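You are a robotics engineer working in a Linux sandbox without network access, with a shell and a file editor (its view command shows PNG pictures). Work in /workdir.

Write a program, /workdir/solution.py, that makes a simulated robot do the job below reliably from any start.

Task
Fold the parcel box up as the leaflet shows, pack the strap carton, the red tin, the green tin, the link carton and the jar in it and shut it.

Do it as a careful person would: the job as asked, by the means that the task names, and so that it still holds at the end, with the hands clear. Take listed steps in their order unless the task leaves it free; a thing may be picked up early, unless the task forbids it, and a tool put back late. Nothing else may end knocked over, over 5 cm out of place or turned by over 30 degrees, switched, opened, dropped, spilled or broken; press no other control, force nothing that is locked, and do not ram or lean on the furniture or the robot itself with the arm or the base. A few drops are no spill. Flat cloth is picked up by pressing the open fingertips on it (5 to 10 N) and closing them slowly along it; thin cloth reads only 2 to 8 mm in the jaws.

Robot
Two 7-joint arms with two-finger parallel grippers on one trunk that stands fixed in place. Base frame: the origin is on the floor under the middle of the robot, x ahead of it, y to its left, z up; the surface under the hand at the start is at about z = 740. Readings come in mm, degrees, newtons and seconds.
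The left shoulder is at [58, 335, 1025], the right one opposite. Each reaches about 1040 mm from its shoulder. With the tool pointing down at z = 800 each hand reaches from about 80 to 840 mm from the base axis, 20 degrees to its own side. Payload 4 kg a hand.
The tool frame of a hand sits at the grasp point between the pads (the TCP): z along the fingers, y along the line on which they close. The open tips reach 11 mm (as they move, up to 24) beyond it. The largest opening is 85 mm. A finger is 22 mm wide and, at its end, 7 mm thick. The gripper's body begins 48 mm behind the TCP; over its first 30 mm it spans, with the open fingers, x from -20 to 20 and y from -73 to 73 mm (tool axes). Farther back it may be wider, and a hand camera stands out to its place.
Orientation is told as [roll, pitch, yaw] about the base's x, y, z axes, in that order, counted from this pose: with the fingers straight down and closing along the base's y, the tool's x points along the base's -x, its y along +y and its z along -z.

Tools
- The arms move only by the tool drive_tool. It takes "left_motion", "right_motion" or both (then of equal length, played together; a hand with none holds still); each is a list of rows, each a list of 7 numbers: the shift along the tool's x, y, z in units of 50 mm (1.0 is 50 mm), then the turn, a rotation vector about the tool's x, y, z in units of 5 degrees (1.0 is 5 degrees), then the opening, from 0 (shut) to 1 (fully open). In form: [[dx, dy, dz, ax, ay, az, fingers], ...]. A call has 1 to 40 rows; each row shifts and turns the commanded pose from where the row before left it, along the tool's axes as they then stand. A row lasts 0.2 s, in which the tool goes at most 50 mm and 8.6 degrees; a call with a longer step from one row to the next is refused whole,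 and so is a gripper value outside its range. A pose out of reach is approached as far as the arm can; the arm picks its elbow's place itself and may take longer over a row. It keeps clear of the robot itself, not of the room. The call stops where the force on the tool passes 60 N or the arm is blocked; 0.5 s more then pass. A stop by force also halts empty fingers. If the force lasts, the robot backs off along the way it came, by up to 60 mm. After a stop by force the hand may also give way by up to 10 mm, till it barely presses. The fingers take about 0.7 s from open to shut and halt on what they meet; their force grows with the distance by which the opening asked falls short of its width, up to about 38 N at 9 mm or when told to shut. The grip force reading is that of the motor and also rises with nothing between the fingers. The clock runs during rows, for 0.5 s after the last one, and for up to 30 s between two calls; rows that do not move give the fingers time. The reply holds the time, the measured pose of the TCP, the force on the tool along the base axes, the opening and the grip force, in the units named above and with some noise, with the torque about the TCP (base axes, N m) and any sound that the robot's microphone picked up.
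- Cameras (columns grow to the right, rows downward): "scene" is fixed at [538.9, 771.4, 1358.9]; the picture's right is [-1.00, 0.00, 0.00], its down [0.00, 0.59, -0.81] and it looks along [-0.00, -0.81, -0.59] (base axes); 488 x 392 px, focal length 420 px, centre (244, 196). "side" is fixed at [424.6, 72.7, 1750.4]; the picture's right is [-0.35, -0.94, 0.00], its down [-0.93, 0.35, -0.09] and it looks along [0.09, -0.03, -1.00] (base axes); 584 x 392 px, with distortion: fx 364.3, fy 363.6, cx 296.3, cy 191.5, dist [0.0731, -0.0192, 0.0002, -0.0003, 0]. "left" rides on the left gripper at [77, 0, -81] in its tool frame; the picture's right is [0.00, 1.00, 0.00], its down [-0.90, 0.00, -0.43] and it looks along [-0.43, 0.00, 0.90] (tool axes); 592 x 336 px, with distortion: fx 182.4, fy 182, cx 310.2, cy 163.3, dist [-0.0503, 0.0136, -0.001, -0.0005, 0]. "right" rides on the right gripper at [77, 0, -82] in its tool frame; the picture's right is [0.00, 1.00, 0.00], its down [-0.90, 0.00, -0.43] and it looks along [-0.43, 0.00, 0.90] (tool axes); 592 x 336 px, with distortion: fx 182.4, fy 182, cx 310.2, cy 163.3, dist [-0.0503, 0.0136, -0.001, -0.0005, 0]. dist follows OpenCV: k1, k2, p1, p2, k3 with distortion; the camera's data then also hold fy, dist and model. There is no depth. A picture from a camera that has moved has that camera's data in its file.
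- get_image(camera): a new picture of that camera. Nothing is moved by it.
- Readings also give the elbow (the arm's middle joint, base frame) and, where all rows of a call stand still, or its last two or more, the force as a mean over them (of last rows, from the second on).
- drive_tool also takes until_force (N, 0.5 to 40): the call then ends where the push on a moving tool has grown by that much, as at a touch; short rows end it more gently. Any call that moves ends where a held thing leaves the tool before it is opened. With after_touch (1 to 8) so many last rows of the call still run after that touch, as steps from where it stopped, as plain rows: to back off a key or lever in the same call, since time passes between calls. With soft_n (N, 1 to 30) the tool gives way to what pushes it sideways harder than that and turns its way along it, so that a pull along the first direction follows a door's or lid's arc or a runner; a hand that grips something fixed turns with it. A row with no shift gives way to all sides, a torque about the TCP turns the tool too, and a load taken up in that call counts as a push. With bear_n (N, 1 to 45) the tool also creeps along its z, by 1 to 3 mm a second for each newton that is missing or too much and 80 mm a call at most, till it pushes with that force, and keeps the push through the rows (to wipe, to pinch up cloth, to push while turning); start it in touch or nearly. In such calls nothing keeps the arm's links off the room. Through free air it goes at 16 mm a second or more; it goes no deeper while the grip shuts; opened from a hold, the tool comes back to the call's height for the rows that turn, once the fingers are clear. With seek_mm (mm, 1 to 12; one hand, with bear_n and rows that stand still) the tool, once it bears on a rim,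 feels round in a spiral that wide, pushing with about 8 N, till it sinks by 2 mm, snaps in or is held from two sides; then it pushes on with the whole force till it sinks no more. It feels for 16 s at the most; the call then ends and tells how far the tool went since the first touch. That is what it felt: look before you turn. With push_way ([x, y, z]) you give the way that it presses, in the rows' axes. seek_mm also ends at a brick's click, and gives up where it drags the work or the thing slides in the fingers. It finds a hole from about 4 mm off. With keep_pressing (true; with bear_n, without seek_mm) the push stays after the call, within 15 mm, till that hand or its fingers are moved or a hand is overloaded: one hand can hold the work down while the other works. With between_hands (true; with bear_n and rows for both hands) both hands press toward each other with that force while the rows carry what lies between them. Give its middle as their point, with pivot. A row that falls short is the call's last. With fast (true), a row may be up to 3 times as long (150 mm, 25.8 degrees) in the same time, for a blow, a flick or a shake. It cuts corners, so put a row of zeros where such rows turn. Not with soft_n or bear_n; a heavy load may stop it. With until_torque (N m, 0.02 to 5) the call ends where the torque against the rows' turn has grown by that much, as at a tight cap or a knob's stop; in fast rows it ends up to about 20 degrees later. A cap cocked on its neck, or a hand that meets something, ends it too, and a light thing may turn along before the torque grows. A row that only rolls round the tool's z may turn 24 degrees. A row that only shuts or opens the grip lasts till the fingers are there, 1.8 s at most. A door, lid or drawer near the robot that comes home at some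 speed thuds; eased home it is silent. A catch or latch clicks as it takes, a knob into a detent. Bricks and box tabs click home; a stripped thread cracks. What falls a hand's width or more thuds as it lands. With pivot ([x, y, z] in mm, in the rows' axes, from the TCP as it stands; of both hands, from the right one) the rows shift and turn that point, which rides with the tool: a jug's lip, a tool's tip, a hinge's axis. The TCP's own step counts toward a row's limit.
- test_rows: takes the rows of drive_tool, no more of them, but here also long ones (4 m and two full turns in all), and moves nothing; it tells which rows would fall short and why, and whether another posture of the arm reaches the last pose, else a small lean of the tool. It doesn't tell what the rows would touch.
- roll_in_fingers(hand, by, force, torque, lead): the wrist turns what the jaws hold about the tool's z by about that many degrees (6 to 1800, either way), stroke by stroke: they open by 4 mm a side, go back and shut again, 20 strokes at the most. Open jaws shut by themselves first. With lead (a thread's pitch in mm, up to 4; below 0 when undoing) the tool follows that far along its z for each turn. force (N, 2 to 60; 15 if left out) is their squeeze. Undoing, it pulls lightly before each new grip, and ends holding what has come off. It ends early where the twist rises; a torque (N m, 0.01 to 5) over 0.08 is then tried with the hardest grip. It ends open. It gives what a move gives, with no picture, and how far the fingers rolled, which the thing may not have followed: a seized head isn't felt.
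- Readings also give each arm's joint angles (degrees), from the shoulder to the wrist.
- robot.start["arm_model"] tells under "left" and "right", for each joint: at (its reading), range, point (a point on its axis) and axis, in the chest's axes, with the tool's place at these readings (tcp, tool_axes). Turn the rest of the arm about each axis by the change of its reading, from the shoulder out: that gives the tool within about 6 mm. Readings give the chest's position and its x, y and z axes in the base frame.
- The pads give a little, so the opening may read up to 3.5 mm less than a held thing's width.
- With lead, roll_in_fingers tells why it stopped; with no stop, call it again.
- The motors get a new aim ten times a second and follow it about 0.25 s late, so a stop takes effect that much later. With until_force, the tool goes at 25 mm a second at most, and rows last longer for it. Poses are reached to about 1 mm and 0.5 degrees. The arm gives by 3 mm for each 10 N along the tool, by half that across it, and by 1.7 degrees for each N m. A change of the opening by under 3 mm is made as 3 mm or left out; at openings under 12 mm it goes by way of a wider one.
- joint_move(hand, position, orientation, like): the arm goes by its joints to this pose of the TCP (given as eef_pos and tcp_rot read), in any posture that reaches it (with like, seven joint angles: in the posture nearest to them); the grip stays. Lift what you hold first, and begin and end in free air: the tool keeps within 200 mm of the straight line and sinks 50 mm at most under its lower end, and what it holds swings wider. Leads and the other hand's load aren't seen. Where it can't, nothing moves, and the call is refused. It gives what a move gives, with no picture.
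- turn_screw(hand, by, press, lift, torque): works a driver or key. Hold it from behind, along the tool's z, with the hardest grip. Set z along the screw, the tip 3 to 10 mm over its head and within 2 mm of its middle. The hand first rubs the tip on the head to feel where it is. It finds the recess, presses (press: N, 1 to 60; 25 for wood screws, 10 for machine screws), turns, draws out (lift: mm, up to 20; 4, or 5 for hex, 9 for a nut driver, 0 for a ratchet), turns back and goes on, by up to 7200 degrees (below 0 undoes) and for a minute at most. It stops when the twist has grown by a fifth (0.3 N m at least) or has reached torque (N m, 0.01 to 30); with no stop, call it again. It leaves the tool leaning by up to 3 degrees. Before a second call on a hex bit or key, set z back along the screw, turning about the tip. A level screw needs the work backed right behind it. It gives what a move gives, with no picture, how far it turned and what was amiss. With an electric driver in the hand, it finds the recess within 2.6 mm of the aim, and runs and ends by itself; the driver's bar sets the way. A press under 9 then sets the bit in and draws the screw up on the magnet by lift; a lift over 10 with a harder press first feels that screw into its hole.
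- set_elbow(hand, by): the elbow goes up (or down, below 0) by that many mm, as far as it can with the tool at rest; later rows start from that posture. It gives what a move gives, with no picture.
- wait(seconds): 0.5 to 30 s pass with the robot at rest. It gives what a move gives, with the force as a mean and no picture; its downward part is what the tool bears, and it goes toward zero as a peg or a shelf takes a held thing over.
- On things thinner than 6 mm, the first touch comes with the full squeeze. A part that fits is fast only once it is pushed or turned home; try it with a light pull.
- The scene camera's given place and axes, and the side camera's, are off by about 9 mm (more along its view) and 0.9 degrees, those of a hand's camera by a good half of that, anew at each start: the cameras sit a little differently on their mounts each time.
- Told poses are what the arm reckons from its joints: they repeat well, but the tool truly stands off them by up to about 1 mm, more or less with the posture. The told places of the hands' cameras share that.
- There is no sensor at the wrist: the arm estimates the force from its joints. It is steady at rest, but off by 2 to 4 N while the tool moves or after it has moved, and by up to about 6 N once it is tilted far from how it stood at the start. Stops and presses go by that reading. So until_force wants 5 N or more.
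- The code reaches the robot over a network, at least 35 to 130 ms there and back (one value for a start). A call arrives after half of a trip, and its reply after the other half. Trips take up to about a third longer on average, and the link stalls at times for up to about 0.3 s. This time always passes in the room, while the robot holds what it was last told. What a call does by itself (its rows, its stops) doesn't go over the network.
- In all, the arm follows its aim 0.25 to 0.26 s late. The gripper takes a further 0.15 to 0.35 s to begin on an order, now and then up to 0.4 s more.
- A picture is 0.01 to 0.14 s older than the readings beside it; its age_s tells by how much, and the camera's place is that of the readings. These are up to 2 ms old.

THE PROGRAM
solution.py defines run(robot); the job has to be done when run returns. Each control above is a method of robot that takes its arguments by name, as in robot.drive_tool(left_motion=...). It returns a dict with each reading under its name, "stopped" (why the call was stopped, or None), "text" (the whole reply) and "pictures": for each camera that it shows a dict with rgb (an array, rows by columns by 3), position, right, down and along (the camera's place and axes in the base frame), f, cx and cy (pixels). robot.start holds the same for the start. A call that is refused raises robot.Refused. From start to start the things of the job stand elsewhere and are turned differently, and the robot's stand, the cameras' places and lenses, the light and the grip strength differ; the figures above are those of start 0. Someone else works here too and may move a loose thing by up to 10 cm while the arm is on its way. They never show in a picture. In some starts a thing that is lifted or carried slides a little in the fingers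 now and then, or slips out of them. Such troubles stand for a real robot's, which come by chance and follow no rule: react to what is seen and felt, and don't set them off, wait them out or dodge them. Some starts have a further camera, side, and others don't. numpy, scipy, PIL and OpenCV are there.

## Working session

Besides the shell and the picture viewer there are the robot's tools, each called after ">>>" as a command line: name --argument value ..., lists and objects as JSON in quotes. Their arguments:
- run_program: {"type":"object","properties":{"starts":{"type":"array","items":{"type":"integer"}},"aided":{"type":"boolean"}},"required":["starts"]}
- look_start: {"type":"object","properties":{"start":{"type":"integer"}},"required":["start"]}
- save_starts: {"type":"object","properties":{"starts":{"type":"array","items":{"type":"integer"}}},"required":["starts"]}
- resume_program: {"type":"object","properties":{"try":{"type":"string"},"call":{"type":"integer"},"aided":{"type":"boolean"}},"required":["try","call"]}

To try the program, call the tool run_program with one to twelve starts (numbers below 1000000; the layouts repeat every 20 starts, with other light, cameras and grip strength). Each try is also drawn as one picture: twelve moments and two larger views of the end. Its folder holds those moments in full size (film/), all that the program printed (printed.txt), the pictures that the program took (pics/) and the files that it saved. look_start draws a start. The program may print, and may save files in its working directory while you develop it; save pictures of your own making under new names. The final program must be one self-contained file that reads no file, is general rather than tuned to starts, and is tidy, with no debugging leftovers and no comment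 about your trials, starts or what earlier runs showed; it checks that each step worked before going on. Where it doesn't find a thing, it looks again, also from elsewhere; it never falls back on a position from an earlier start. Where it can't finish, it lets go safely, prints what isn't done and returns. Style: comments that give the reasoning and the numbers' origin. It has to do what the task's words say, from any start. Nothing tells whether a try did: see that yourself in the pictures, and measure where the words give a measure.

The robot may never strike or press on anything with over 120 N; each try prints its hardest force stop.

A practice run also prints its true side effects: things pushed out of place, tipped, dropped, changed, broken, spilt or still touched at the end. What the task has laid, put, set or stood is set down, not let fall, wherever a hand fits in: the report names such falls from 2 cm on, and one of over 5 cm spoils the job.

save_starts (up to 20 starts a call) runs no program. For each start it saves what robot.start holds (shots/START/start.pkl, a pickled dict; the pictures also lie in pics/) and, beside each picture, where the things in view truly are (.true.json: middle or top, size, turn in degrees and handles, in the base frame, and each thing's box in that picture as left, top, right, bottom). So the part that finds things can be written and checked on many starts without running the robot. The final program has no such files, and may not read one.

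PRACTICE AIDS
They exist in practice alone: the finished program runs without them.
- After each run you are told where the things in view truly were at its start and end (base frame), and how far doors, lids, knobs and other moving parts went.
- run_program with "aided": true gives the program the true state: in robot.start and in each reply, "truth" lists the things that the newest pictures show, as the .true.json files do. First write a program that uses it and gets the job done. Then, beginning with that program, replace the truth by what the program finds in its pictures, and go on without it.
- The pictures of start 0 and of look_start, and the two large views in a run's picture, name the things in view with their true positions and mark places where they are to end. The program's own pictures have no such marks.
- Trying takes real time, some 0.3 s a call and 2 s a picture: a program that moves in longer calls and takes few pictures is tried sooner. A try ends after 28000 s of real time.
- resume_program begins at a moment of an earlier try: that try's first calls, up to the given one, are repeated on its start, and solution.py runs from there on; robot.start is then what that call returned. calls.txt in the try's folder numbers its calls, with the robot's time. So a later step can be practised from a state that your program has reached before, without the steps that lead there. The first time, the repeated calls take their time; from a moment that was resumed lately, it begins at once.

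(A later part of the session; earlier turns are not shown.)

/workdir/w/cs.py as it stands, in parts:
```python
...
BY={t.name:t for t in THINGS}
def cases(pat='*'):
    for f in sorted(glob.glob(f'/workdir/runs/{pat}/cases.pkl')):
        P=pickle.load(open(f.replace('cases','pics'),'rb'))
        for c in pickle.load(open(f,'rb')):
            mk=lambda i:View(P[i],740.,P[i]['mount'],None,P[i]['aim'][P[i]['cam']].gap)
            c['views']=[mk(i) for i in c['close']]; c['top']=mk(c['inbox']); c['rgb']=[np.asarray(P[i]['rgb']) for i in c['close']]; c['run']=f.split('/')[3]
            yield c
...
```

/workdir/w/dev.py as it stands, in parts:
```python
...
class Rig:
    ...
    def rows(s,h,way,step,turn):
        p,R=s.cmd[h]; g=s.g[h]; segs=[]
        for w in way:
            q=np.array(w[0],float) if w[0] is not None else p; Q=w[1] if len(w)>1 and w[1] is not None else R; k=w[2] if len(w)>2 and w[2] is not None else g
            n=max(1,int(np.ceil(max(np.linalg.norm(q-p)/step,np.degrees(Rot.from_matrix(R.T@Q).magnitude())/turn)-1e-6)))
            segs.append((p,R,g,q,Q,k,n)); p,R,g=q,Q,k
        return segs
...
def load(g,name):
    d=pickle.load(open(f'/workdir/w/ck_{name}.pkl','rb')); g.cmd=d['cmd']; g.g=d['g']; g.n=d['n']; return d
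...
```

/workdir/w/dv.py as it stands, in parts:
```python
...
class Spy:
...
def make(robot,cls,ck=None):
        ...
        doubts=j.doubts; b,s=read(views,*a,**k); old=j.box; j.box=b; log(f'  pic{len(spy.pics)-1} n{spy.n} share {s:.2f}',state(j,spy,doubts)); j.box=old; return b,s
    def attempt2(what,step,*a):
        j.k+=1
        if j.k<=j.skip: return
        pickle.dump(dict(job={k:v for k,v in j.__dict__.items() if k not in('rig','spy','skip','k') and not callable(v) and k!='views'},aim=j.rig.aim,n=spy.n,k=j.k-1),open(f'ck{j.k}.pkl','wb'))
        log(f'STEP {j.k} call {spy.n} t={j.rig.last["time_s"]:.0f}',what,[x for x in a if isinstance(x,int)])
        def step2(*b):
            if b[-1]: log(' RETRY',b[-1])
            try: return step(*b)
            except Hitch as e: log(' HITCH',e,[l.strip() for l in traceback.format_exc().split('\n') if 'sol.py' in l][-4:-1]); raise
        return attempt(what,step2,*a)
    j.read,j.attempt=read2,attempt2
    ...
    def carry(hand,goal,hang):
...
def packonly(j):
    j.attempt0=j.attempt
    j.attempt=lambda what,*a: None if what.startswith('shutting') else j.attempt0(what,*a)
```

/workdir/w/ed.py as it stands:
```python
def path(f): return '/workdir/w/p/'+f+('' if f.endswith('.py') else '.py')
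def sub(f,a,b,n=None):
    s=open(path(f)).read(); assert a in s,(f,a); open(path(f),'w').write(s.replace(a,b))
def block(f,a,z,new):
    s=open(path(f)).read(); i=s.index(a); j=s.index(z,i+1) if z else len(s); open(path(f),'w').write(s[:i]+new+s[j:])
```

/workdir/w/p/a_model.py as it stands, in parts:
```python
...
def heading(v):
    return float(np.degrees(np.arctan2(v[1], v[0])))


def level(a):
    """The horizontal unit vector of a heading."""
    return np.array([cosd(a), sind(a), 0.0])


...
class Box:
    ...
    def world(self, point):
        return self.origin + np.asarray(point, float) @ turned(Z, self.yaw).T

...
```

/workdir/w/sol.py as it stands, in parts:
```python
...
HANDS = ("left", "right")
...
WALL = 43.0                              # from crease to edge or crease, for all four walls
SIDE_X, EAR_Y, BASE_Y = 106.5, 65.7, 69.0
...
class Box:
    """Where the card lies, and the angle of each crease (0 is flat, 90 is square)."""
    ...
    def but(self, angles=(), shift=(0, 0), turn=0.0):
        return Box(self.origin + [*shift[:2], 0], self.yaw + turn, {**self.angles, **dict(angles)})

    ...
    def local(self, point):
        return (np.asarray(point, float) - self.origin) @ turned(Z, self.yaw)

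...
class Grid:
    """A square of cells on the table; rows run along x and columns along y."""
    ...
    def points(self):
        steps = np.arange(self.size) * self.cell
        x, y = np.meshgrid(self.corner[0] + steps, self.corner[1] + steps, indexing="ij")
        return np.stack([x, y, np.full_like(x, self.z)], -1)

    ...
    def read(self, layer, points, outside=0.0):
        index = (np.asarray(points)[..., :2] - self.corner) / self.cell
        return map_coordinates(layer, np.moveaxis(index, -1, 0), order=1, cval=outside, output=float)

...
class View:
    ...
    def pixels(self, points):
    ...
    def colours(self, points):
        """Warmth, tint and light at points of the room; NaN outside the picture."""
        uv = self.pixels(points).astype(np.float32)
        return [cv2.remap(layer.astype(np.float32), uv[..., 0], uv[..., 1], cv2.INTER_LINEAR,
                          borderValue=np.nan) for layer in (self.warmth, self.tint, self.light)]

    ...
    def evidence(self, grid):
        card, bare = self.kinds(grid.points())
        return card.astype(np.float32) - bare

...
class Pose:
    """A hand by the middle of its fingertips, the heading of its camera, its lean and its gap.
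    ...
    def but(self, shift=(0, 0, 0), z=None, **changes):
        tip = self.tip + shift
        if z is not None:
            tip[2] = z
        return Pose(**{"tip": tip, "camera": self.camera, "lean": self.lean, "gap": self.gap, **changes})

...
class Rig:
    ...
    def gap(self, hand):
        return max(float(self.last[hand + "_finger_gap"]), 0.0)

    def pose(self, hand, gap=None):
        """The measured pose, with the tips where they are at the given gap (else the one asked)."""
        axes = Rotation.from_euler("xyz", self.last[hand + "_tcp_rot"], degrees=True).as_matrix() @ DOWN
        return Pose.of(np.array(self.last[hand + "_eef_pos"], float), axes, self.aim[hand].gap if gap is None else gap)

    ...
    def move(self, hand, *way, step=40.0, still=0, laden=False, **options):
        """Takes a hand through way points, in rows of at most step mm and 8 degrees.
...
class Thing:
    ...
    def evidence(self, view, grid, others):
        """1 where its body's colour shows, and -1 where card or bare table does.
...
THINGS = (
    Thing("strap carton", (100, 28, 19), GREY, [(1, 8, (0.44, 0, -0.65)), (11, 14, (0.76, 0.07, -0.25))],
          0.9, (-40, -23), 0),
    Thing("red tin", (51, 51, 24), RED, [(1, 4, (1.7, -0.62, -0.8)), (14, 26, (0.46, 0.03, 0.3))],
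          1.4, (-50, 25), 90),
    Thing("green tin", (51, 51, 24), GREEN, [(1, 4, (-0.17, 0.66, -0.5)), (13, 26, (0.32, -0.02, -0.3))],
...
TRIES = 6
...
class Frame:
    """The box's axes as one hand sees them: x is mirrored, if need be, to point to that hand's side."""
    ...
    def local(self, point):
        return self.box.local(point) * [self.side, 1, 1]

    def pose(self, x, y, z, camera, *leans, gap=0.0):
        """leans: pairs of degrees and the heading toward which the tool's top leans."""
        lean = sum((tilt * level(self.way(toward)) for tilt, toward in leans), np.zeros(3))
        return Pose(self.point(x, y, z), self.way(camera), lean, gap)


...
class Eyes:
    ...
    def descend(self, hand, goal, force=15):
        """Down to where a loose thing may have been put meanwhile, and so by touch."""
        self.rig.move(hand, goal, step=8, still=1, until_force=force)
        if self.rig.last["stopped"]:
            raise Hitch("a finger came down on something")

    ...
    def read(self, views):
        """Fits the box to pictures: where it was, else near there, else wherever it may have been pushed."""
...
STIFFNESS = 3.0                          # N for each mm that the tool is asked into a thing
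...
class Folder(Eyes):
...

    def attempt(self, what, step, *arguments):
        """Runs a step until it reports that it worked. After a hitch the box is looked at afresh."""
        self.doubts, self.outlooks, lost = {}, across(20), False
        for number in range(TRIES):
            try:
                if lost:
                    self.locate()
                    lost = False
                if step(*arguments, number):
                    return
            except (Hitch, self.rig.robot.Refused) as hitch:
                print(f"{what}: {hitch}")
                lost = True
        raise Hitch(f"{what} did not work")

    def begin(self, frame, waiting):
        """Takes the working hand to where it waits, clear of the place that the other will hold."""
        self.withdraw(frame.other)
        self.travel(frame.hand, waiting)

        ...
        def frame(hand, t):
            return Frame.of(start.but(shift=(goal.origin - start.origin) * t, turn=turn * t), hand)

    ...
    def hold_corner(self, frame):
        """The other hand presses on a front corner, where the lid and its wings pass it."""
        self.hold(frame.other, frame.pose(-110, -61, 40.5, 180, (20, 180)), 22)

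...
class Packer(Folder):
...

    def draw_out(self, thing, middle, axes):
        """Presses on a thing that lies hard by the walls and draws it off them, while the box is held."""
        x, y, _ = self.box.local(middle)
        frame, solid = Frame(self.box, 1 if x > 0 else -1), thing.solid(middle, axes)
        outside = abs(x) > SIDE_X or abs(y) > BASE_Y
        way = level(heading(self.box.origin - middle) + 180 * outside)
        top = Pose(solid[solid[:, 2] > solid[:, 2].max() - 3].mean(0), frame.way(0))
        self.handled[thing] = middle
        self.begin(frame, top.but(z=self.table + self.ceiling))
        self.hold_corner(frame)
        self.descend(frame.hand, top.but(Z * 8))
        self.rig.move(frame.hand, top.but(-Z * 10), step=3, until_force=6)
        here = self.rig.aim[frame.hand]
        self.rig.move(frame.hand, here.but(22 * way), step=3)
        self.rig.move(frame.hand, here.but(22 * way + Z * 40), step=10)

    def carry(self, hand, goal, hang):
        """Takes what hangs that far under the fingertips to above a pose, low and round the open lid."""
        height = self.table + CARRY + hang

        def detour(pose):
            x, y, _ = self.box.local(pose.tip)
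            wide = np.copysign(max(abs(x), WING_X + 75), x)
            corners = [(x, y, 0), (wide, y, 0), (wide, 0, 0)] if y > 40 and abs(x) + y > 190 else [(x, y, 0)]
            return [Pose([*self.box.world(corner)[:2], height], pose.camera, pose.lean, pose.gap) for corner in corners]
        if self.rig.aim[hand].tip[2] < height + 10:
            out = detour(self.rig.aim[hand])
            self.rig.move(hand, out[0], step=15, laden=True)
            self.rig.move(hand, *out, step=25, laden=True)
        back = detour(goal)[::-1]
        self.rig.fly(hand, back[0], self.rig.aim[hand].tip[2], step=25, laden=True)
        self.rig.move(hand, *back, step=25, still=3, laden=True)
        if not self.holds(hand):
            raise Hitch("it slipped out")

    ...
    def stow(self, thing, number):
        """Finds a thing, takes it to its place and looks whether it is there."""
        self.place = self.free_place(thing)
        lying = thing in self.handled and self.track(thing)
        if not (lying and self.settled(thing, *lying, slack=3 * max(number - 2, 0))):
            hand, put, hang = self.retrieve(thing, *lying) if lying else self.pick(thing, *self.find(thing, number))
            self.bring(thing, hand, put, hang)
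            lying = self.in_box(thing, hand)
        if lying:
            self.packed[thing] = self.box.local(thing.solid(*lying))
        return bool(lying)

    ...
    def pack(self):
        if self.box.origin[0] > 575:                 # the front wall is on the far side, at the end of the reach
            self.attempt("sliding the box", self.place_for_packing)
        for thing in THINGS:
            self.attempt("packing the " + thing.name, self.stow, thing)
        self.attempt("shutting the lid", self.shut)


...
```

```bash
cd /workdir/w && sed -n 38,52p /workdir/runs/113*/log.txt | cut -c1-140; ls /workdir/runs/ | tail -14 | head -5; sed -n '478,505p' /workdir/runs/113*/calls.txt
```

```text
STEP 14 call 481 t=1158 packing the green tin []
  find [ 394.3 -334.4] 0 err [1.3 3.6] 0 tilt 0 z 0
  plan [ 394.3 -334.4] ('right', 0, 0, 0)
  measure pic42 [ 391.2 -337.4] 0 err [-1.8  0.6] 0 tilt 0 z 0
  seize right [239.6 -33.4  10. ] cam 0 lean [0. 0.] w 51 room 64
  bring [ 0.  0. 10. 51.] gap 50 room 14
  DROP green tin side 12
 HITCH dropped ['File "/workdir/w/sol.py", line 1660, in stow']
  pic44 n499 share 1.00 box [418.4 -97.1] 271.3 err [-0.1  0.6] -0.3
 RETRY 1
   TXT 518 right hand out of reach, approached as far as the arm can: row 1
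  trace pic52+6 spot [ 88.5 -28.1] true [ 88.3 -24.5  28. ] tilt 88 q [0.72, 0.13] err [-0.1 -0.7  0.3] tilt 87
  seize right [ 89.  -24.6  26.3] cam 90 lean [ 0. 30.] w 51 room 1
   TXT 532 stopped in row 6 (right hand): the force on the tool changed by as much as was asked; the commanded pose now lies on the row's li
 HITCH a finger came down on something ['File "/workdir/w/sol.py", line 1659, in stow', 'File "/workdir/w/sol.py", line 1597, in retrieve', 
114_start63
114_start64
114_start65
114_start66
114_start67
478 1153.2 s drive_tool
479 1154.9 s drive_tool
480 1157.5 s drive_tool
481 1157.5 s get_image
482 1162.8 s drive_tool
483 1165.2 s drive_tool
484 1165.9 s drive_tool
485 1167.0 s wait
486 1167.0 s get_image
487 1167.8 s drive_tool
488 1170.3 s drive_tool
489 1172.3 s drive_tool
490 1173.6 s drive_tool
491 1174.4 s drive_tool
492 1176.2 s drive_tool
493 1177.5 s drive_tool
494 1179.2 s drive_tool
495 1180.1 s drive_tool
496 1183.5 s drive_tool
497 1183.5 s get_image
498 1185.9 s drive_tool
499 1185.9 s get_image
500 1188.9 s drive_tool
501 1191.6 s drive_tool
502 1191.7 s get_image
503 1195.0 s drive_tool
504 1195.1 s get_image
505 1199.1 s drive_tool
```

```bash
cd /workdir/w && cat >> dv.py <<'F'
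def fallen(j,name,where):
    "resume just after a drop: hands as they stand, the thing last handled at a box-local place"
    j.rig.aim={h:j.rig.pose(h,j.rig.gap(h)) for h in HANDS}
    j.handled[[t for t in THINGS if t.name==name][0]]=j.box.world(where)
F
./mk 113_start56 14 "fallen(j,'green tin',(70,-25,60))"
```

```text
STEP 14 call 481 t=1158 packing the green tin []
```

>>> resume_program --try "113_start56" --call 499 --aided true

```text
start 56: the program ran to its end; ended at 1864 s after 273 calls; force stops 0; side effects: strap carton was let fall 2 cm into its place; green tin was let fall 3 cm into its place; picture: runs/124_start56/film.png
truly, at the start (base frame, mm): parcel box middle [396.0, -111.0, 741.0], turned -93.0 degrees; strap carton middle [593.0, 120.0, 749.0], turned -16.0 degrees; parcel box inside top [398.0, -111.0, 743.0], turned -93.0 degrees; red tin middle [323.0, 144.0, 752.0], turned -86.0 degrees; green tin middle [393.0, -338.0, 752.0], turned 118.0 degrees; link carton middle [449.0, -463.0, 749.0], turned -152.0 degrees; jar middle [320.0, -365.0, 754.0], turned -18.0 degrees; parcel box left side middle [402.0, 17.0, 741.0], turned to 0.0 degrees (shut 90.0, open 0.0); parcel box left front ear middle [309.0, 21.0, 741.0], turned to -0.0 degrees (shut 90.0, open 0.0); parcel box left back ear middle [492.0, 13.0, 741.0], turned to 0.0 degrees (shut 90.0, open 0.0); parcel box front wall middle [305.0, -107.0, 741.0], turned to -0.0 degrees (shut 90.0, open 0.0); parcel box wall top middle [281.0, -106.0, 741.0], turned to -0.0 degrees (shut 90.0, open 0.0); parcel box inner wall middle [256.0, -105.0, 741.0], turned to -0.0 degrees (shut 90.0, open 0.0); parcel box back wall middle [487.0, -115.0, 741.0],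 turned to -0.0 degrees (shut 90.0, open 0.0); parcel box left lid wing middle [580.0, -1.0, 741.0], turned to 0.0 degrees (shut 90.0, open 0.0); parcel box lid middle [572.0, -119.0, 741.0], turned to -0.0 degrees (shut 90.0, open 0.0)
truly, at the end (base frame, mm): parcel box middle [421.0, -102.0, 741.0], turned -90.0 degrees; strap carton middle [400.0, -68.0, 752.0], turned 91.0 degrees; parcel box inside top [423.0, -102.0, 743.0], turned -90.0 degrees; red tin middle [448.0, -52.0, 755.0], turned -26.0 degrees; green tin middle [397.0, -190.0, 768.0], turned 176.0 degrees; link carton middle [449.0, -463.0, 749.0], turned -152.0 degrees; jar middle [320.0, -365.0, 754.0], turned -18.0 degrees; tail strap middle [377.0, 361.0, 759.0], turned -90.0 degrees; sanding block middle [360.0, 490.0, 751.0], turned -10.0 degrees; buckle strap middle [333.0, 363.0, 759.0], turned -90.0 degrees; strap rest middle [355.0, 360.0, 748.0], turned -90.0 degrees; deep steel case middle [472.0, 550.0, 768.0], turned -90.0 degrees; dish middle [480.0, 325.0, 747.0], turned -90.0 degrees; parcel box right side middle [421.0, -209.0, 763.0], turned to 89.0 degrees (shut 90.0, open 0.0); watch leaflet middle [654.0, 530.0, 873.0], turned -90.0 degrees; parcel box right lid wing middle [562.0, -202.0, 827.0], turned to 93.8 degrees (shut 90.0, open 0.0)
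truly, parts that move: parcel box left side turns from 90 (shut) to 0 (open) degrees: 0 at the start, 0 to 89.3 on the way, 89.3 at the end; parcel box left front ear turns from 90 (shut) to 0 (open) degrees: -0 at the start, -0 to -0 on the way, -0 at the end; parcel box left back ear turns from 90 (shut) to 0 (open) degrees: 0 at the start, 0 to 85.1 on the way, 85.1 at the end; parcel box front wall turns from 90 (shut) to 0 (open) degrees: -0 at the start, -0 to 89.3 on the way, 89.3 at the end; parcel box wall top turns from 90 (shut) to 0 (open) degrees: -0 at the start, -0 to 87.8 on the way, 87.7 at the end; parcel box inner wall turns from 90 (shut) to 0 (open) degrees: -0 at the start, -0 to 91.3 on the way, 91.3 at the end; parcel box back wall turns from 90 (shut) to 0 (open) degrees: -0 at the start, -0 to 42.5 on the way, 41.6 at the end; parcel box left lid wing turns from 90 (shut) to 0 (open) degrees: 0 at the start, 0 to 92.3 on the way, 92.2 at the end
packing the green tin: there was no room for the fingers
packing the green tin: there was no room for the fingers
packing the green tin: there was no room for the fingers
packing the green tin: there was no room for the fingers
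packing the green tin: there was no room for the fingers
packing the green tin: there was no room for the fingers
FAILED packing the green tin did not work
```

```bash
cd /workdir/w && ./lp
```

```text
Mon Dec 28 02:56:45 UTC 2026
STEP 14 call 481 t=1186 packing the green tin []
  trace pic7+6 spot [ 89.9 -29.4] true [ 88.4 -25.5  28. ] tilt 88 err [-0.4 -2.1  1.2] tilt 83
 HITCH there was no room for the fingers 
  trace pic22+6 spot [ 89.6 -26.9] true [ 88.6 -23.4  28. ] tilt 88 err [-1.5 -0.5  1.5] tilt 88
 HITCH there was no room for the fingers 
  trace pic37+6 spot [ 88.4 -27.2] true [ 87.9 -23.7  28. ] tilt 88 err [-1.4 -1.9  1. ] tilt 86
 HITCH there was no room for the fingers 
  trace pic52+6 spot [ 88.8 -27.7] true [ 87.9 -24.3  28. ] tilt 88 err [-1.3 -0.9  1.3] tilt 88
 HITCH there was no room for the fingers 
  trace pic67+6 spot [ 90.2 -27.8] true [ 88.3 -24.5  28. ] tilt 88 err [-0.3 -1.4  0.5] tilt 85
 HITCH there was no room for the fingers 
  trace pic82+6 spot [ 89. -27.] true [ 88.6 -24.7  28. ] tilt 88 err [-0.6 -1.2  0.4] tilt 86
 HITCH there was no room for the fingers 
FAILED packing the green tin did not work
END 1864.1
packing the green tin: there was no room for the fingers
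packing the green tin: there was no room for the fingers
packing the green tin: there was no room for the fingers
packing the green tin: there was no room for the fingers
packing the green tin: there was no room for the fingers
packing the green tin: there was no room for the fingers
FAILED packing the green tin did not work
```

```bash
cd /workdir/w && sed -n 1,12p /workdir/runs/124*/log.txt | cut -c1-200; python3 - <<'F'
import pickle,sys,numpy as np
sys.path.insert(0,'.')
from sol import *
np.set_printoptions(precision=1,suppress=True)
J=pickle.load(open('/workdir/runs/124_start56/J.pkl','rb'))
b=Box((418.4,-97.1,740),271.3)
for n,k,d in J:
    if 510<=n<=530: print(n,k,b.local(np.array(d['left'][2])),b.local(np.array(d['right'][2])))
F
```

```text
STEP 14 call 481 t=1186 packing the green tin []
   TXT 500 right hand out of reach, approached as far as the arm can: row 1
  trace pic7+6 spot [ 89.9 -29.4] true [ 88.4 -25.5  28. ] tilt 88 err [-0.4 -2.1  1.2] tilt 83
   TXT 518 stopped in row 6 (right hand): the force on the tool changed by as much as was asked; the commanded pose now lies on the row's line, as far along as the tool got
 HITCH there was no room for the fingers ['File "/workdir/w/sol.py", line 1684, in stow']
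  pic14 n527 share 1.00 box [418.6 -98. ] 271.2 err [0.  0.4] -0.2
 RETRY 1
   TXT 546 right hand out of reach, approached as far as the arm can: row 1
  trace pic22+6 spot [ 89.6 -26.9] true [ 88.6 -23.4  28. ] tilt 88 err [-1.5 -0.5  1.5] tilt 88
   TXT 564 stopped in row 7 (right hand): the force on the tool changed by as much as was asked; the commanded pose now lies on the row's line, as far along as the tool got
 HITCH there was no room for the fingers ['File "/workdir/w/sol.py", line 1684, in stow']
  pic29 n573 share 1.00 box [419.  -98.6] 271.1 err [ 0.4 -0.1] -0.1
510 drive_tool [-538.   -26.3  244.3] [ 89.9 -28.9 106.6]
512 drive_tool [-538.   -26.3  244.3] [ 90.8 -24.8 237.9]
513 drive_tool [-538.1  -26.4  244.3] [ 91.3 -25.5 239.2]
514 drive_tool [-118.3  -58.5   72.5] [ 91.5 -25.6 239.1]
515 drive_tool [-117.9  -58.5   66.4] [ 91.5 -25.7 239.1]
516 drive_tool [-117.9  -58.5   66.2] [ 91.4 -25.9 239.2]
517 drive_tool [-117.4  -58.2   66.1] [ 91.8 -26.2  87.5]
518 drive_tool [-118.   -58.7   66.5] [ 90.9 -25.6  76.7]
519 drive_tool [-117.7  -58.2   66.6] [ 70.7 -19.1  77.1]
520 drive_tool [-117.7  -58.2   66.6] [ 71.  -19.1 116.8]
521 drive_tool [-117.7  -58.2   66.6] [ 72.2 -18.1 131.7]
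522 drive_tool [-122.1  -57.6   80.1] [ 72.1 -18.2 131.3]
523 drive_tool [-537.4  -26.2  244. ] [ 72.1 -18.2 131.4]
524 drive_tool [-537.   -26.1  243.9] [-68.3  33.7 324.5]
526 drive_tool [-536.9  -26.1  244. ] [ 72.   33.7 323.8]
528 drive_tool [-536.9  -26.1  244. ] [344.5 -44.7 242.8]
529 drive_tool [-315.9 -102.9  318.3] [344.1 -44.4 243. ]
```

```bash
cd /workdir/w && python3 - <<'F'
from ed import *
sub('f_pack','''        here = self.rig.aim[frame.hand]
        self.rig.move(frame.hand, here.but(22 * way), step=3)
        self.rig.move(frame.hand, here.but(22 * way + Z * 40), step=10)
''','''        here = self.rig.pose(frame.hand).but(-Z * 6 / STIFFNESS)
        self.rig.move(frame.hand, here, here.but(25 * way), step=3)
        self.rig.move(frame.hand, here.but(25 * way + Z * 40), step=10)
''')
F
./mk 113_start56 14 "fallen(j,'green tin',(70,-25,60))"
```

```text
STEP 14 call 481 t=1158 packing the green tin []
```

>>> resume_program --try "113_start56" --call 499 --aided true

```text
start 56: the program ran to its end; ended at 1858 s after 276 calls; force stops 0; side effects: strap carton was let fall 2 cm into its place; picture: runs/125_start56/film.png
truly, at the start (base frame, mm): parcel box middle [396.0, -111.0, 741.0], turned -93.0 degrees; strap carton middle [593.0, 120.0, 749.0], turned -16.0 degrees; parcel box inside top [398.0, -111.0, 743.0], turned -93.0 degrees; red tin middle [323.0, 144.0, 752.0], turned -86.0 degrees; green tin middle [393.0, -338.0, 752.0], turned 118.0 degrees; link carton middle [449.0, -463.0, 749.0], turned -152.0 degrees; jar middle [320.0, -365.0, 754.0], turned -18.0 degrees; parcel box left side middle [402.0, 17.0, 741.0], turned to 0.0 degrees (shut 90.0, open 0.0); parcel box left front ear middle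 [309.0, 21.0, 741.0], turned to -0.0 degrees (shut 90.0, open 0.0); parcel box left back ear middle [492.0, 13.0, 741.0], turned to 0.0 degrees (shut 90.0, open 0.0); parcel box front wall middle [305.0, -107.0, 741.0], turned to -0.0 degrees (shut 90.0, open 0.0); parcel box wall top middle [281.0, -106.0, 741.0], turned to -0.0 degrees (shut 90.0, open 0.0); parcel box inner wall middle [256.0, -105.0, 741.0], turned to -0.0 degrees (shut 90.0, open 0.0); parcel box back wall middle [487.0, -115.0, 741.0], turned to -0.0 degrees (shut 90.0, open 0.0); parcel box left lid wing middle [580.0, -1.0, 741.0], turned to 0.0 degrees (shut 90.0, open 0.0); parcel box lid middle [572.0, -119.0, 741.0], turned to -0.0 degrees (shut 90.0, open 0.0)
truly, at the end (base frame, mm): parcel box middle [421.0, -101.0, 741.0], turned -90.0 degrees; strap carton middle [400.0, -67.0, 752.0], turned 91.0 degrees; parcel box inside top [422.0, -101.0, 743.0], turned -90.0 degrees; red tin middle [448.0, -50.0, 755.0], turned -26.0 degrees; green tin middle [451.0, -151.0, 755.0], turned 140.0 degrees; link carton middle [449.0, -463.0, 749.0], turned -152.0 degrees; jar middle [320.0, -365.0, 754.0], turned -18.0 degrees; tail strap middle [377.0, 361.0, 759.0], turned -90.0 degrees; sanding block middle [360.0, 490.0, 751.0], turned -10.0 degrees; buckle strap middle [333.0, 363.0, 759.0], turned -90.0 degrees; strap rest middle [355.0, 360.0, 748.0], turned -90.0 degrees; deep steel case middle [472.0, 550.0, 768.0], turned -90.0 degrees; dish middle [480.0, 325.0, 747.0], turned -90.0 degrees; parcel box right side middle [421.0, -208.0, 763.0], turned to 89.0 degrees (shut 90.0, open 0.0); watch leaflet middle [654.0, 530.0, 873.0], turned -90.0 degrees; dial movement middle [408.0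, 700.0, 760.0], turned -160.0 degrees
truly, parts that move: parcel box left side turns from 90 (shut) to 0 (open) degrees: 0 at the start, 0 to 89.2 on the way, 89.2 at the end; parcel box left front ear turns from 90 (shut) to 0 (open) degrees: -0 at the start, -0 to -0 on the way, -0 at the end; parcel box left back ear turns from 90 (shut) to 0 (open) degrees: 0 at the start, 0 to 85 on the way, 84.8 at the end; parcel box front wall turns from 90 (shut) to 0 (open) degrees: -0 at the start, -0 to 89.3 on the way, 89.3 at the end; parcel box wall top turns from 90 (shut) to 0 (open) degrees: -0 at the start, -0 to 87.7 on the way, 87.7 at the end; parcel box inner wall turns from 90 (shut) to 0 (open) degrees: -0 at the start, -0 to 91.3 on the way, 91.3 at the end; parcel box back wall turns from 90 (shut) to 0 (open) degrees: -0 at the start, -0 to 41.8 on the way, 35.8 at the end; parcel box left lid wing turns from 90 (shut) to 0 (open) degrees: 0 at the start, 0 to 92.2 on the way, 92.2 at the end
packing the green tin: there was no room for the fingers
packing the green tin: there was no room for the fingers
packing the green tin: there was no room for the fingers
packing the green tin: there was no room for the fingers
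packing the green tin: there was no room for the fingers
FAILED packing the green tin did not work
```

```bash
cd /workdir/w && ./lp
```

```text
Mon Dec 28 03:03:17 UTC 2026
STEP 14 call 481 t=1186 packing the green tin []
  trace pic7+6 spot [ 90.  -27.4] true [ 88.4 -25.5  28. ] tilt 88 err [-1.  -0.4  1.7] tilt 88
 HITCH there was no room for the fingers 
  trace pic22+6 spot [ 85.9 -33.9] true [ 84.5 -30.9  28. ] tilt 88 err [-2.  -0.5  1.4] tilt 89
 HITCH there was no room for the fingers 
  trace pic37+6 spot [ 86.2 -36.7] true [ 83.8 -32.7  28. ] tilt 88 err [-1.6 -0.1  1.3] tilt 89
 HITCH there was no room for the fingers 
  trace pic52+6 spot [ 75.1 -38.4] true [ 75.1 -34.8  28. ] tilt 88 err [-2.1 -0.5  1.7] tilt 90
 HITCH there was no room for the fingers 
  trace pic67+6 spot [ 58.9 -33. ] true [ 59.4 -28.9  28. ] tilt 88 err [-1.5  0.6  0.9] tilt 89
 HITCH there was no room for the fingers 
  trace pic82+6 spot [56.5 -8.4] true [56.1 -4.9 28. ] tilt 88 err [-0.1 -0.2  0.2] tilt 88
  seize right [56.3 -5.  26.2] cam 91 lean [  0.4 -30. ] w 51 room 11
  bring [ 0.  30.  21.6 51. ] gap 51 room 14
  inbox pic89 False off [1.1 4.6] 0 tilt 180
FAILED packing the green tin did not work
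END 1857.6
packing the green tin: there was no room for the fingers
packing the green tin: there was no room for the fingers
packing the green tin: there was no room for the fingers
packing the green tin: there was no room for the fingers
packing the green tin: there was no room for the fingers
FAILED packing the green tin did not work
```

```bash
cd /workdir/w && python3 - <<'F'
from ed import *
block('f_pack','''    def draw_out(self, thing, middle, axes):''','''    def carry(self, hand, goal, hang):''','''    def draw_out(self, thing, middle, axes):
        """Moves a thing that lies hard by the walls away from them, while the other hand holds the box."""
        x, y, _ = self.box.local(middle)
        frame, solid = Frame(self.box, 1 if x > 0 else -1), thing.solid(middle, axes)
        way = level(heading(self.box.origin - middle) + 180 * (abs(x) > SIDE_X or abs(y) > BASE_Y))
        top = Pose(solid[solid[:, 2] > solid[:, 2].max() - 3].mean(0), frame.way(0))
        self.handled[thing] = middle
        self.begin(frame, top.but(z=self.table + self.ceiling))
        self.hold_corner(frame)
        if top.tip[2] > self.table + WALL + 8:       # it stands out over the walls, and is pushed from behind
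            start, stroke = top.but(-38 * way, z=self.table + WALL + 5), 55 * way
            self.descend(frame.hand, start.but(z=top.tip[2] + 15))
        else:                                        # it is drawn along by the fingertips' friction
            self.descend(frame.hand, top.but(Z * 8))
            self.rig.move(frame.hand, top.but(-Z * 10), step=3, until_force=6)
            start, stroke = self.rig.pose(frame.hand).but(-Z * 6 / STIFFNESS), 25 * way
        self.rig.move(frame.hand, start, start.but(stroke), step=3)
        self.rig.move(frame.hand, start.but(stroke + Z * 40), step=10)

''')
sub('e_fold','''    def attempt(self, what, step, *arguments):''','''    def attempt(self, what, step, *arguments, tries=TRIES):''')
sub('e_fold','''        for number in range(TRIES):
            try:''','''        for number in range(tries):
            try:''')
sub('f_pack','''            self.attempt("packing the " + thing.name, self.stow, thing)''','''            # Getting back a thing that has slipped may take several goes.
            self.attempt("packing the " + thing.name, self.stow, thing, tries=2 * TRIES)''')
sub('f_pack','slack=3 * max(number - 2, 0)','slack=np.clip(3 * number - 6, 0, 12)')
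s=open('dv.py').read()
s=s.replace("def attempt2(what,step,*a):","def attempt2(what,step,*a,**kw):").replace("return attempt(what,step2,*a)","return attempt(what,step2,*a,**kw)")
s=s.replace("j.attempt=lambda what,*a: None if what.startswith('shutting') else j.attempt0(what,*a)","j.attempt=lambda what,*a,**k: None if what.startswith('shutting') else j.attempt0(what,*a,**k)")
open('dv.py','w').write(s)
F
./mk 113_start56 14 "fallen(j,'green tin',(70,-25,60)); dropper(j,np.random.default_rng(5)); j.carry.__closure__ and [c.cell_contents.add(THINGS[2]) for c in j.carry.__closure__ if isinstance(c.cell_contents,set)]"
```

```text
STEP 14 call 481 t=1158 packing the green tin []
```

>>> resume_program --try "113_start56" --call 499 --aided true

```text
start 56: the program ran to its end; ended at 4118 s after 1390 calls; force stops 0; side effects: strap carton was let fall 2 cm into its place; picture: runs/126_start56/film.png
truly, at the start (base frame, mm): parcel box middle [396.0, -111.0, 741.0], turned -93.0 degrees; strap carton middle [593.0, 120.0, 749.0], turned -16.0 degrees; parcel box inside top [398.0, -111.0, 743.0], turned -93.0 degrees; red tin middle [323.0, 144.0, 752.0], turned -86.0 degrees; green tin middle [393.0, -338.0, 752.0], turned 118.0 degrees; link carton middle [449.0, -463.0, 749.0], turned -152.0 degrees; jar middle [320.0, -365.0, 754.0], turned -18.0 degrees; parcel box left side middle [402.0, 17.0, 741.0], turned to 0.0 degrees (shut 90.0, open 0.0); parcel box left front ear middle [309.0, 21.0, 741.0], turned to -0.0 degrees (shut 90.0, open 0.0); parcel box left back ear middle [492.0, 13.0, 741.0], turned to 0.0 degrees (shut 90.0, open 0.0); parcel box front wall middle [305.0, -107.0, 741.0], turned to -0.0 degrees (shut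 90.0, open 0.0); parcel box wall top middle [281.0, -106.0, 741.0], turned to -0.0 degrees (shut 90.0, open 0.0); parcel box inner wall middle [256.0, -105.0, 741.0], turned to -0.0 degrees (shut 90.0, open 0.0); parcel box back wall middle [487.0, -115.0, 741.0], turned to -0.0 degrees (shut 90.0, open 0.0); parcel box left lid wing middle [580.0, -1.0, 741.0], turned to 0.0 degrees (shut 90.0, open 0.0); parcel box lid middle [572.0, -119.0, 741.0], turned to -0.0 degrees (shut 90.0, open 0.0)
truly, at the end (base frame, mm): parcel box middle [419.0, -105.0, 741.0], turned -89.0 degrees; strap carton middle [400.0, -63.0, 752.0], turned 92.0 degrees; parcel box inside top [421.0, -105.0, 743.0], turned -89.0 degrees; red tin middle [446.0, -54.0, 755.0], turned -25.0 degrees; green tin middle [451.0, -155.0, 755.0], turned -151.0 degrees; link carton middle [401.0, -153.0, 752.0], turned -89.0 degrees; jar middle [417.0, -36.0, 779.0], turned 82.0 degrees; sanding block middle [360.0, 490.0, 751.0], turned -10.0 degrees; tail strap middle [377.0, 361.0, 759.0], turned -90.0 degrees; buckle strap middle [333.0, 363.0, 759.0], turned -90.0 degrees; strap rest middle [355.0, 360.0, 748.0], turned -90.0 degrees; deep steel case middle [472.0, 550.0, 768.0], turned -90.0 degrees; dish middle [480.0, 325.0, 747.0], turned -90.0 degrees; parcel box right side middle [421.0, -212.0, 763.0], turned to 88.9 degrees (shut 90.0, open 0.0); watch leaflet middle [654.0, 530.0, 873.0], turned -90.0 degrees; dial movement middle [408.0, 700.0, 760.0], turned -160.0 degrees
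truly, parts that move: parcel box left side turns from 90 (shut) to 0 (open) degrees: 0 at the start, 0 to 89.2 on the way, 89.2 at the end; parcel box left front ear turns from 90 (shut) to 0 (open) degrees: -0 at the start, -0 to 89.5 on the way, 89.5 at the end; parcel box left back ear turns from 90 (shut) to 0 (open) degrees: 0 at the start, 0 to 85 on the way, 84.8 at the end; parcel box front wall turns from 90 (shut) to 0 (open) degrees: -0 at the start, -0 to 89.3 on the way, 89.3 at the end; parcel box wall top turns from 90 (shut) to 0 (open) degrees: -0 at the start, -0 to 87.7 on the way, 87.7 at the end; parcel box inner wall turns from 90 (shut) to 0 (open) degrees: -0 at the start, -0 to 91.3 on the way, 91.3 at the end; parcel box back wall turns from 90 (shut) to 0 (open) degrees: -0 at the start, -0 to 41.8 on the way, 40.6 at the end; parcel box left lid wing turns from 90 (shut) to 0 (open) degrees: 0 at the start, 0 to 92.2 on the way, 92.2 at the end
packing the green tin: there was no room for the fingers
packing the green tin: a finger came down on something
packing the green tin: a finger came down on something
packing the green tin: a finger came down on something
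packing the link carton: dropped
packing the link carton: a finger came down on something
packing the jar: dropped
packing the jar: it was not found
packing the jar: it was not found
packing the jar: it was not found
packing the jar: it was not found
packing the jar: it was not found
packing the jar: it was not found
packing the jar: it was not found
packing the jar: it was not found
packing the jar: it was not found
packing the jar: it was not found
packing the jar: it was not found
FAILED packing the jar did not work
```

```bash
cd /workdir/w && ./lp
```

```text
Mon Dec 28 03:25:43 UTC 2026
STEP 14 call 481 t=1186 packing the green tin []
  trace pic7+6 spot [ 89.9 -29.4] true [ 88.4 -25.5  28. ] tilt 88 err [-0.1 -1.1  1.5] tilt 86
 HITCH there was no room for the fingers 
  trace pic22+6 spot [ 52.4 -23.9] true [ 54.4 -22.9  15. ] tilt 180 err [-0.7  1.9  0.9] tilt 2
  seize right [ 56.1 -20.1  13.9] cam -45 lean [ 21.2 -21.2] w 51 room 4
 HITCH a finger came down on something 
  trace pic37+6 spot [ 53.8 -24. ] true [ 54.2 -22.8  15. ] tilt 180 err [-0.7  1.9  0.7] tilt 2
  seize right [ 55.9 -20.1  13.7] cam -45 lean [ 21.2 -21.2] w 51 room 4
 HITCH a finger came down on something 
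  trace pic52+6 spot [ 53.5 -24. ] true [ 53.9 -22.8  15. ] tilt 180 err [-0.6  1.7  0. ] tilt 3
  seize right [ 55.8 -19.9  13. ] cam -45 lean [ 21.2 -21.2] w 51 room 5
 HITCH a finger came down on something 
  trace pic67+6 spot [ 53.8 -23.9] true [ 54.  -22.9  15. ] tilt 180 err [-1.   1.5  0.7] tilt 3
  seize right [ 54.9 -28.3  13.7] cam 30 lean [26. 15.] w 51 room 4
  bring [ 0.  15.  14.  50.9] gap 51 room 13
  inbox pic74 False off [0.9 5.1] 0 tilt 180
  trace pic82+6 spot [51.4 30.1] true [50.9 30.1 15. ] tilt 180 err [0.8 0.7 0.1] tilt 1
STEP 15 call 716 t=1752 packing the link carton []
  find [ 451.9 -458.9] 30 err [2.9 4.1] 2 tilt 0 z 0
  seize right [365.9  22.9   5. ] cam 28 lean [0. 0.] w 28 room 186
  bring [ 0.  0.  5. 28.] gap 28 room 5
  DROP link carton side 0
  trace pic98+6 spot [ 85.8 -18.4] true [ 86.3 -14.5  12. ] tilt 0 err [0.4 0.6 3.6] tilt 6
  seize right [ 85.7 -14.1  13.6] cam 85 lean [ -2.5 -29.9] w 44 room 5
 HITCH a finger came down on something 
  trace pic113+6 spot [ 85.1 -16.2] true [ 85.7 -14.6  12. ] tilt 0 err [-0.2  0.2  2.8] tilt 3
  seize left [ 85.5 -14.8  12.8] cam -95 lean [ -1.4 -14.9] w 43 room 5
  bring [ 0.   0.  12.1 43. ] gap 42 room 3
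  inbox pic120 True off [-4.7  5.6] 90 tilt 0
STEP 16 call 821 t=1987 packing the jar []
  find [ 321.2 -364.8] 0 err [1.2 0.2] 0 tilt 0 z 0
  seize right [241.9 -30.7  14. ] cam 0 lean [0. 0.] w 33 room 70
  bring [180.   0.  14.  33.] gap 33 room 5
  DROP jar on -12
  trace pic132+6 spot [-72.6   3.6] true [-68.9  -0.3  39. ] tilt 14 None
 HITCH it was not found 
 HITCH it was not found 
 HITCH it was not found 
 HITCH it was not found 
 HITCH it was not found 
 HITCH it was not found 
 HITCH it was not found 
 HITCH it was not found 
 HITCH it was not found 
 HITCH it was not found 
 HITCH it was not found 
FAILED packing the jar did not work
END 4117.9
packing the jar: it was not found
packing the jar: it was not found
packing the jar: it was not found
packing the jar: it was not found
packing the jar: it was not found
packing the jar: it was not found
packing the jar: it was not found
FAILED packing the jar did not work
```

```bash
cd /workdir/w && cat cs.py | head -40; python3 - <<'F'
import pickle,sys,numpy as np,cv2
sys.path.insert(0,'.')
P=pickle.load(open('/workdir/runs/126_start56/pics.pkl','rb'))
ims=[cv2.resize(P[i]['rgb'][20:220,190:430],None,fx=2,fy=2,interpolation=cv2.INTER_CUBIC) for i in range(132,138)]
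cv2.imwrite('/tmp/a.png',np.vstack([np.hstack(ims[:3]),np.hstack(ims[3:])])[...,::-1])
F
```

```text
import pickle,glob,sys,time
from sol import *
np.set_printoptions(precision=1,suppress=True,linewidth=200)
BY={t.name:t for t in THINGS}
def cases(pat='*'):
    for f in sorted(glob.glob(f'/workdir/runs/{pat}/cases.pkl')):
        P=pickle.load(open(f.replace('cases','pics'),'rb'))
        for c in pickle.load(open(f,'rb')):
            mk=lambda i:View(P[i],740.,P[i]['mount'],None,P[i]['aim'][P[i]['cam']].gap)
            c['views']=[mk(i) for i in c['close']]; c['top']=mk(c['inbox']); c['rgb']=[np.asarray(P[i]['rgb']) for i in c['close']]; c['run']=f.split('/')[3]
            yield c
if __name__=='__main__':
    rows=[]
    for c in cases():
        ims=[]
        for v,rgb in list(zip(c['views'],c['rgb']))[::2]:
            g=Grid(np.array([*c['truth']['centre']]),60,0.6); p=g.points(); card,bare=v.kinds(p); w,t,l=v.colours(p); uv=v.pixels(p).astype(np.float32)
            k=np.full((g.size,g.size,3),255,np.uint8); k[l<-.5]=60; k[t>.22]=(0,200,0); k[(t>.22)&(w>.9)]=(255,255,0); k[t<-.22]=(255,0,0); k[card]=(200,140,50); k[bare]=(60,90,230); k[np.isnan(w)]=0
            ims+=[cv2.remap(rgb,uv[...,0],uv[...,1],cv2.INTER_LINEAR),k]
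        rows.append(np.hstack(ims+[ims[0]*0]*(6-len(ims))))
    cv2.imwrite('a.png',np.vstack(rows)[...,::-1])
```

View /tmp/a.png

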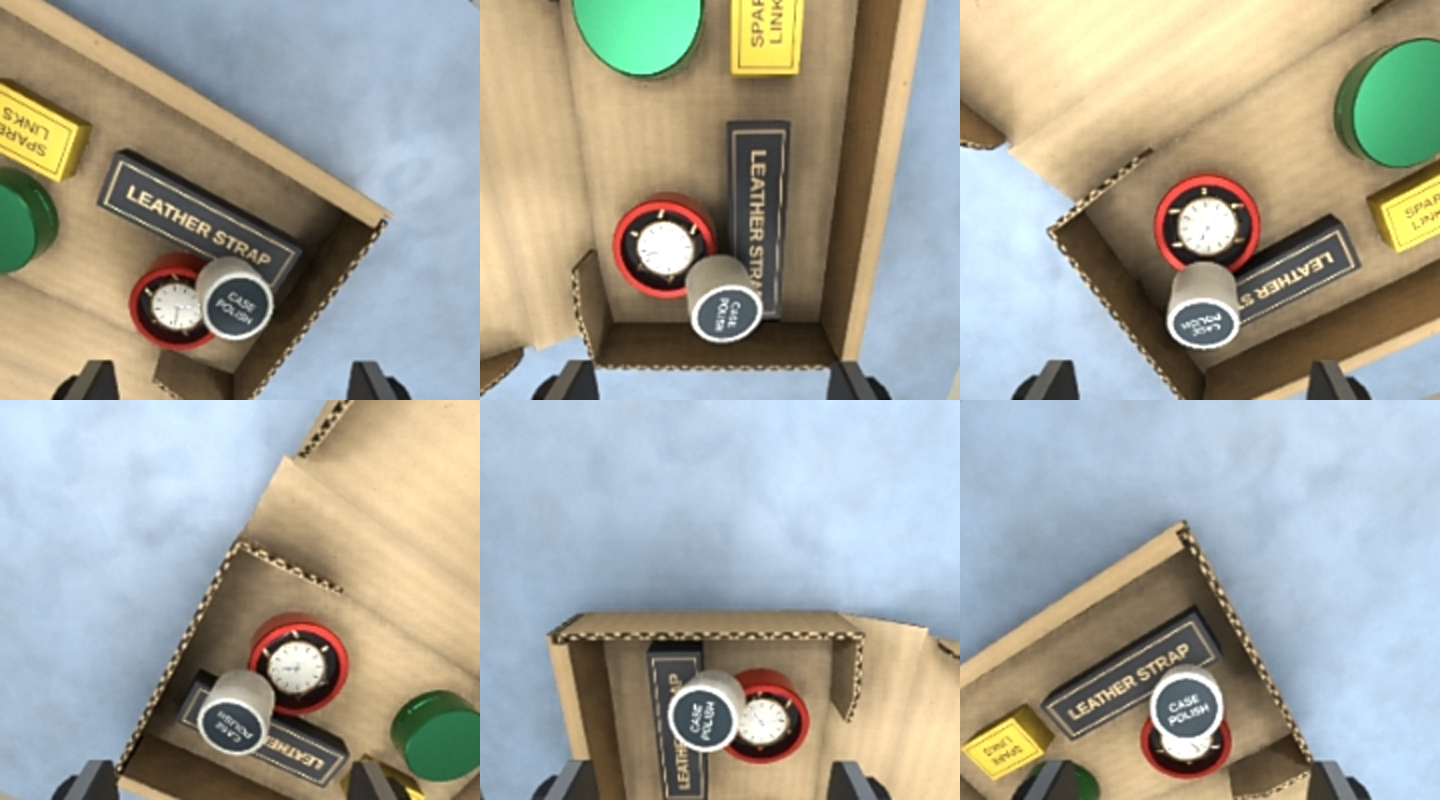

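```bash
cd /workdir/w && sed -n 1,110p p/b_vision.py; python3 - <<'F'
import pickle
c=pickle.load(open('/workdir/runs/126_start56/cases.pkl','rb'))[-1]
print(c['truth'])
F
ls /workdir/runs/*/cases.pkl
```

```text
# ---------------------------------------------------------------------------------------------
# Pictures. Everything is compared on the table's plane: a picture is laid onto it, and a model
# is cast onto it from the camera's place like a shadow.
# ---------------------------------------------------------------------------------------------
class Grid:
    """A square of cells on the table; rows run along x and columns along y."""

    def __init__(self, centre, half, cell):
        self.cell, self.size = cell, int(2 * half / cell) + 1
        self.corner = np.array([centre[0] - half, centre[1] - half])
        self.z = centre[2]

    def points(self):
        steps = np.arange(self.size) * self.cell
        x, y = np.meshgrid(self.corner[0] + steps, self.corner[1] + steps, indexing="ij")
        return np.stack([x, y, np.full_like(x, self.z)], -1)

    def place(self, row, column):
        return np.array([*(self.corner + self.cell * np.array([row, column])), self.z])

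    def read(self, layer, points, outside=0.0):
        index = (np.asarray(points)[..., :2] - self.corner) / self.cell
        return map_coordinates(layer, np.moveaxis(index, -1, 0), order=1, cval=outside, output=float)

    def draw(self, shapes):
        """The union of the convex hulls of sets of points."""
        layer = np.zeros((self.size, self.size), np.uint8)
        for shape in shapes:
            corners = np.round((shape[:, 1::-1] - self.corner[::-1]) * 16 / self.cell).astype(np.int32)
            cv2.fillConvexPoly(layer, cv2.convexHull(corners), 1, shift=4)
        return layer


def cast(points, eye, z):
    """Where the rays from the eye through the points meet the plane at height z."""
    rays = points - eye
    return eye + rays * ((z - eye[2]) / np.minimum(rays[..., 2:], -1.0))


def peak(values, low, high):
    """The commonest value between two bounds."""
    counts, edges = np.histogram(values, np.arange(low, high, 0.02))
    return edges[np.argmax(np.convolve(counts, [1, 2, 3, 2, 1], "same"))] + 0.01


class View:
    """A picture and its camera. mount: how a hand's camera truly sits, as a shift and a turn."""

    def __init__(self, picture, table, mount=None, edge=None, gap=0.0):
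        self.told = np.array(picture["position"], float)
        self.told_axes = np.array([picture[k] for k in ("right", "down", "along")], float).T
        self.focal = np.array([picture["f"], picture.get("fy", picture["f"])], float)
        self.centre = np.array([picture["cx"], picture["cy"]], float)
        self.dist = np.array(picture.get("dist", np.zeros(5)), float)
        self.table, self.edge, self.mount = table, edge, np.zeros(6) if mount is None else mount
        # Colours as log ratios: a colour cast then only shifts them, and shade hardly does.
        red, green, blue = np.moveaxis(np.log(cv2.GaussianBlur(
            np.asarray(picture["rgb"], np.float32), (0, 0), 0.6) + 6), -1, 0)
        self.light = (red + green + blue) / 3
        warmth, tint = red - blue, green - (red + blue) / 2
        lit = self.light > np.log(45)
        # The table is the bluest large area, and the card is 0.6 to 1.1 warmer than that.
        bluest = np.percentile(warmth[lit], 2)
        cool = peak(warmth[lit], bluest - 0.05, bluest + 0.2)
        on_table = lit & (np.abs(warmth - cool) < 0.08)
        span = peak(warmth[lit] - cool, 0.52, 1.3) if np.mean(warmth[lit] > cool + 0.52) > 0.03 else 0.68
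        self.warmth = (warmth - cool) / span        # table 0, white and grey about 0.4, card 1
        self.tint = (tint - np.median(tint[on_table])) / span
        self.light -= np.median(self.light[on_table])
        if mount is not None:
            # Each finger, 114 mm from the lens, fills half a wedge at the bottom of a hand's picture.
            down, across = (np.indices(red.shape).T - self.centre[::-1]).T / self.focal[0]
            beyond = np.abs(across) - gap / 2 / 114
            self.warmth[(down > 0.1 + 0.6 * np.maximum(beyond - 0.1, 0)) & ((beyond > -0.04) | (down > 0.6))] = np.nan

    def camera(self, mount=None):
        mount = self.mount if mount is None else mount
        return self.told + self.told_axes @ mount[:3], self.told_axes @ turned(mount[3:], 1.0)

    @property
    def eye(self):
        return self.camera()[0]

    def pixels(self, points):
        eye, axes = self.camera()
        ray = (points - eye) @ axes
        x, y = np.moveaxis(ray[..., :2] / np.maximum(ray[..., 2:], 1e-3), -1, 0)
        k1, k2, p1, p2, k3 = self.dist
        r = np.minimum(x * x + y * y, 5.0)          # the lens formula holds only about the picture
        gain = 1 + r * (k1 + r * (k2 + r * k3))
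        bent = np.stack([x * gain + 2 * p1 * x * y + p2 * (r + 2 * x * x),
                         y * gain + p1 * (r + 2 * y * y) + 2 * p2 * x * y], -1)
        return np.clip(bent * self.focal + self.centre, -1e4, 1e4)

    def colours(self, points):
        """Warmth, tint and light at points of the room; NaN outside the picture."""
        uv = self.pixels(points).astype(np.float32)
        return [cv2.remap(layer.astype(np.float32), uv[..., 0], uv[..., 1], cv2.INTER_LINEAR,
                          borderValue=np.nan) for layer in (self.warmth, self.tint, self.light)]

    def kinds(self, points):
        """Two masks: where card shows, and where bare table does. Dark things are neither."""
        warmth, tint, light = self.colours(points)
        card = (warmth > 0.68) & (warmth < 2.1) & (np.abs(tint) < 0.3) & (light > -1.1)
        if self.edge is not None:                    # the floor has nearly the card's colour
            card &= points[..., 0] > self.edge(points[..., 1])
        bare = (warmth < 0.24) & (np.abs(tint) < 0.14) & (light > -0.8) & (light < 0.6)
        return card, bare
{'name': 'jar', 'centre': [417.0, -36.0, 779.0], 'size': [33.0, 33.0, 28.0], 'yaw': 82.0, 'tilt': 14, 'foot_top_z': [760.0, 798.0]}
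/workdir/runs/109_start57/cases.pkl
/workdir/runs/110_start57/cases.pkl
/workdir/runs/111_start56/cases.pkl
/workdir/runs/112_start56/cases.pkl
/workdir/runs/113_start56/cases.pkl
/workdir/runs/124_start56/cases.pkl
/workdir/runs/125_start56/cases.pkl
/workdir/runs/126_start56/cases.pkl
```

```bash
cd /workdir/w && python3 - <<'F'
from cs import *
c=list(cases('126*'))[-1]
th=BY['jar']; rows=[[],[],[],[]]
for v,rgb in zip(c['views'],c['rgb']):
    g=Grid(np.array(c['truth']['centre']),55,0.5); p=g.points(); uv=v.pixels(p).astype(np.float32)
    e=th.evidence(v,g,c['others']); w,t,l=v.colours(p)
    rows[0].append(cv2.remap(rgb,uv[...,0],uv[...,1],cv2.INTER_LINEAR))
    G=lambda a,lo,hi:cv2.applyColorMap(np.uint8(np.clip((np.nan_to_num(a)-lo)/(hi-lo),0,1)*255),cv2.COLORMAP_JET)[...,::-1]
    rows[1].append(G(e,-1,1)); rows[2].append(G(w,-0.25,1.25)); rows[3].append(G(l,-1.5,.5))
cv2.imwrite('/tmp/a.png',np.vstack([np.hstack(r) for r in rows])[...,::-1])
F
```

```text
(no output)
```

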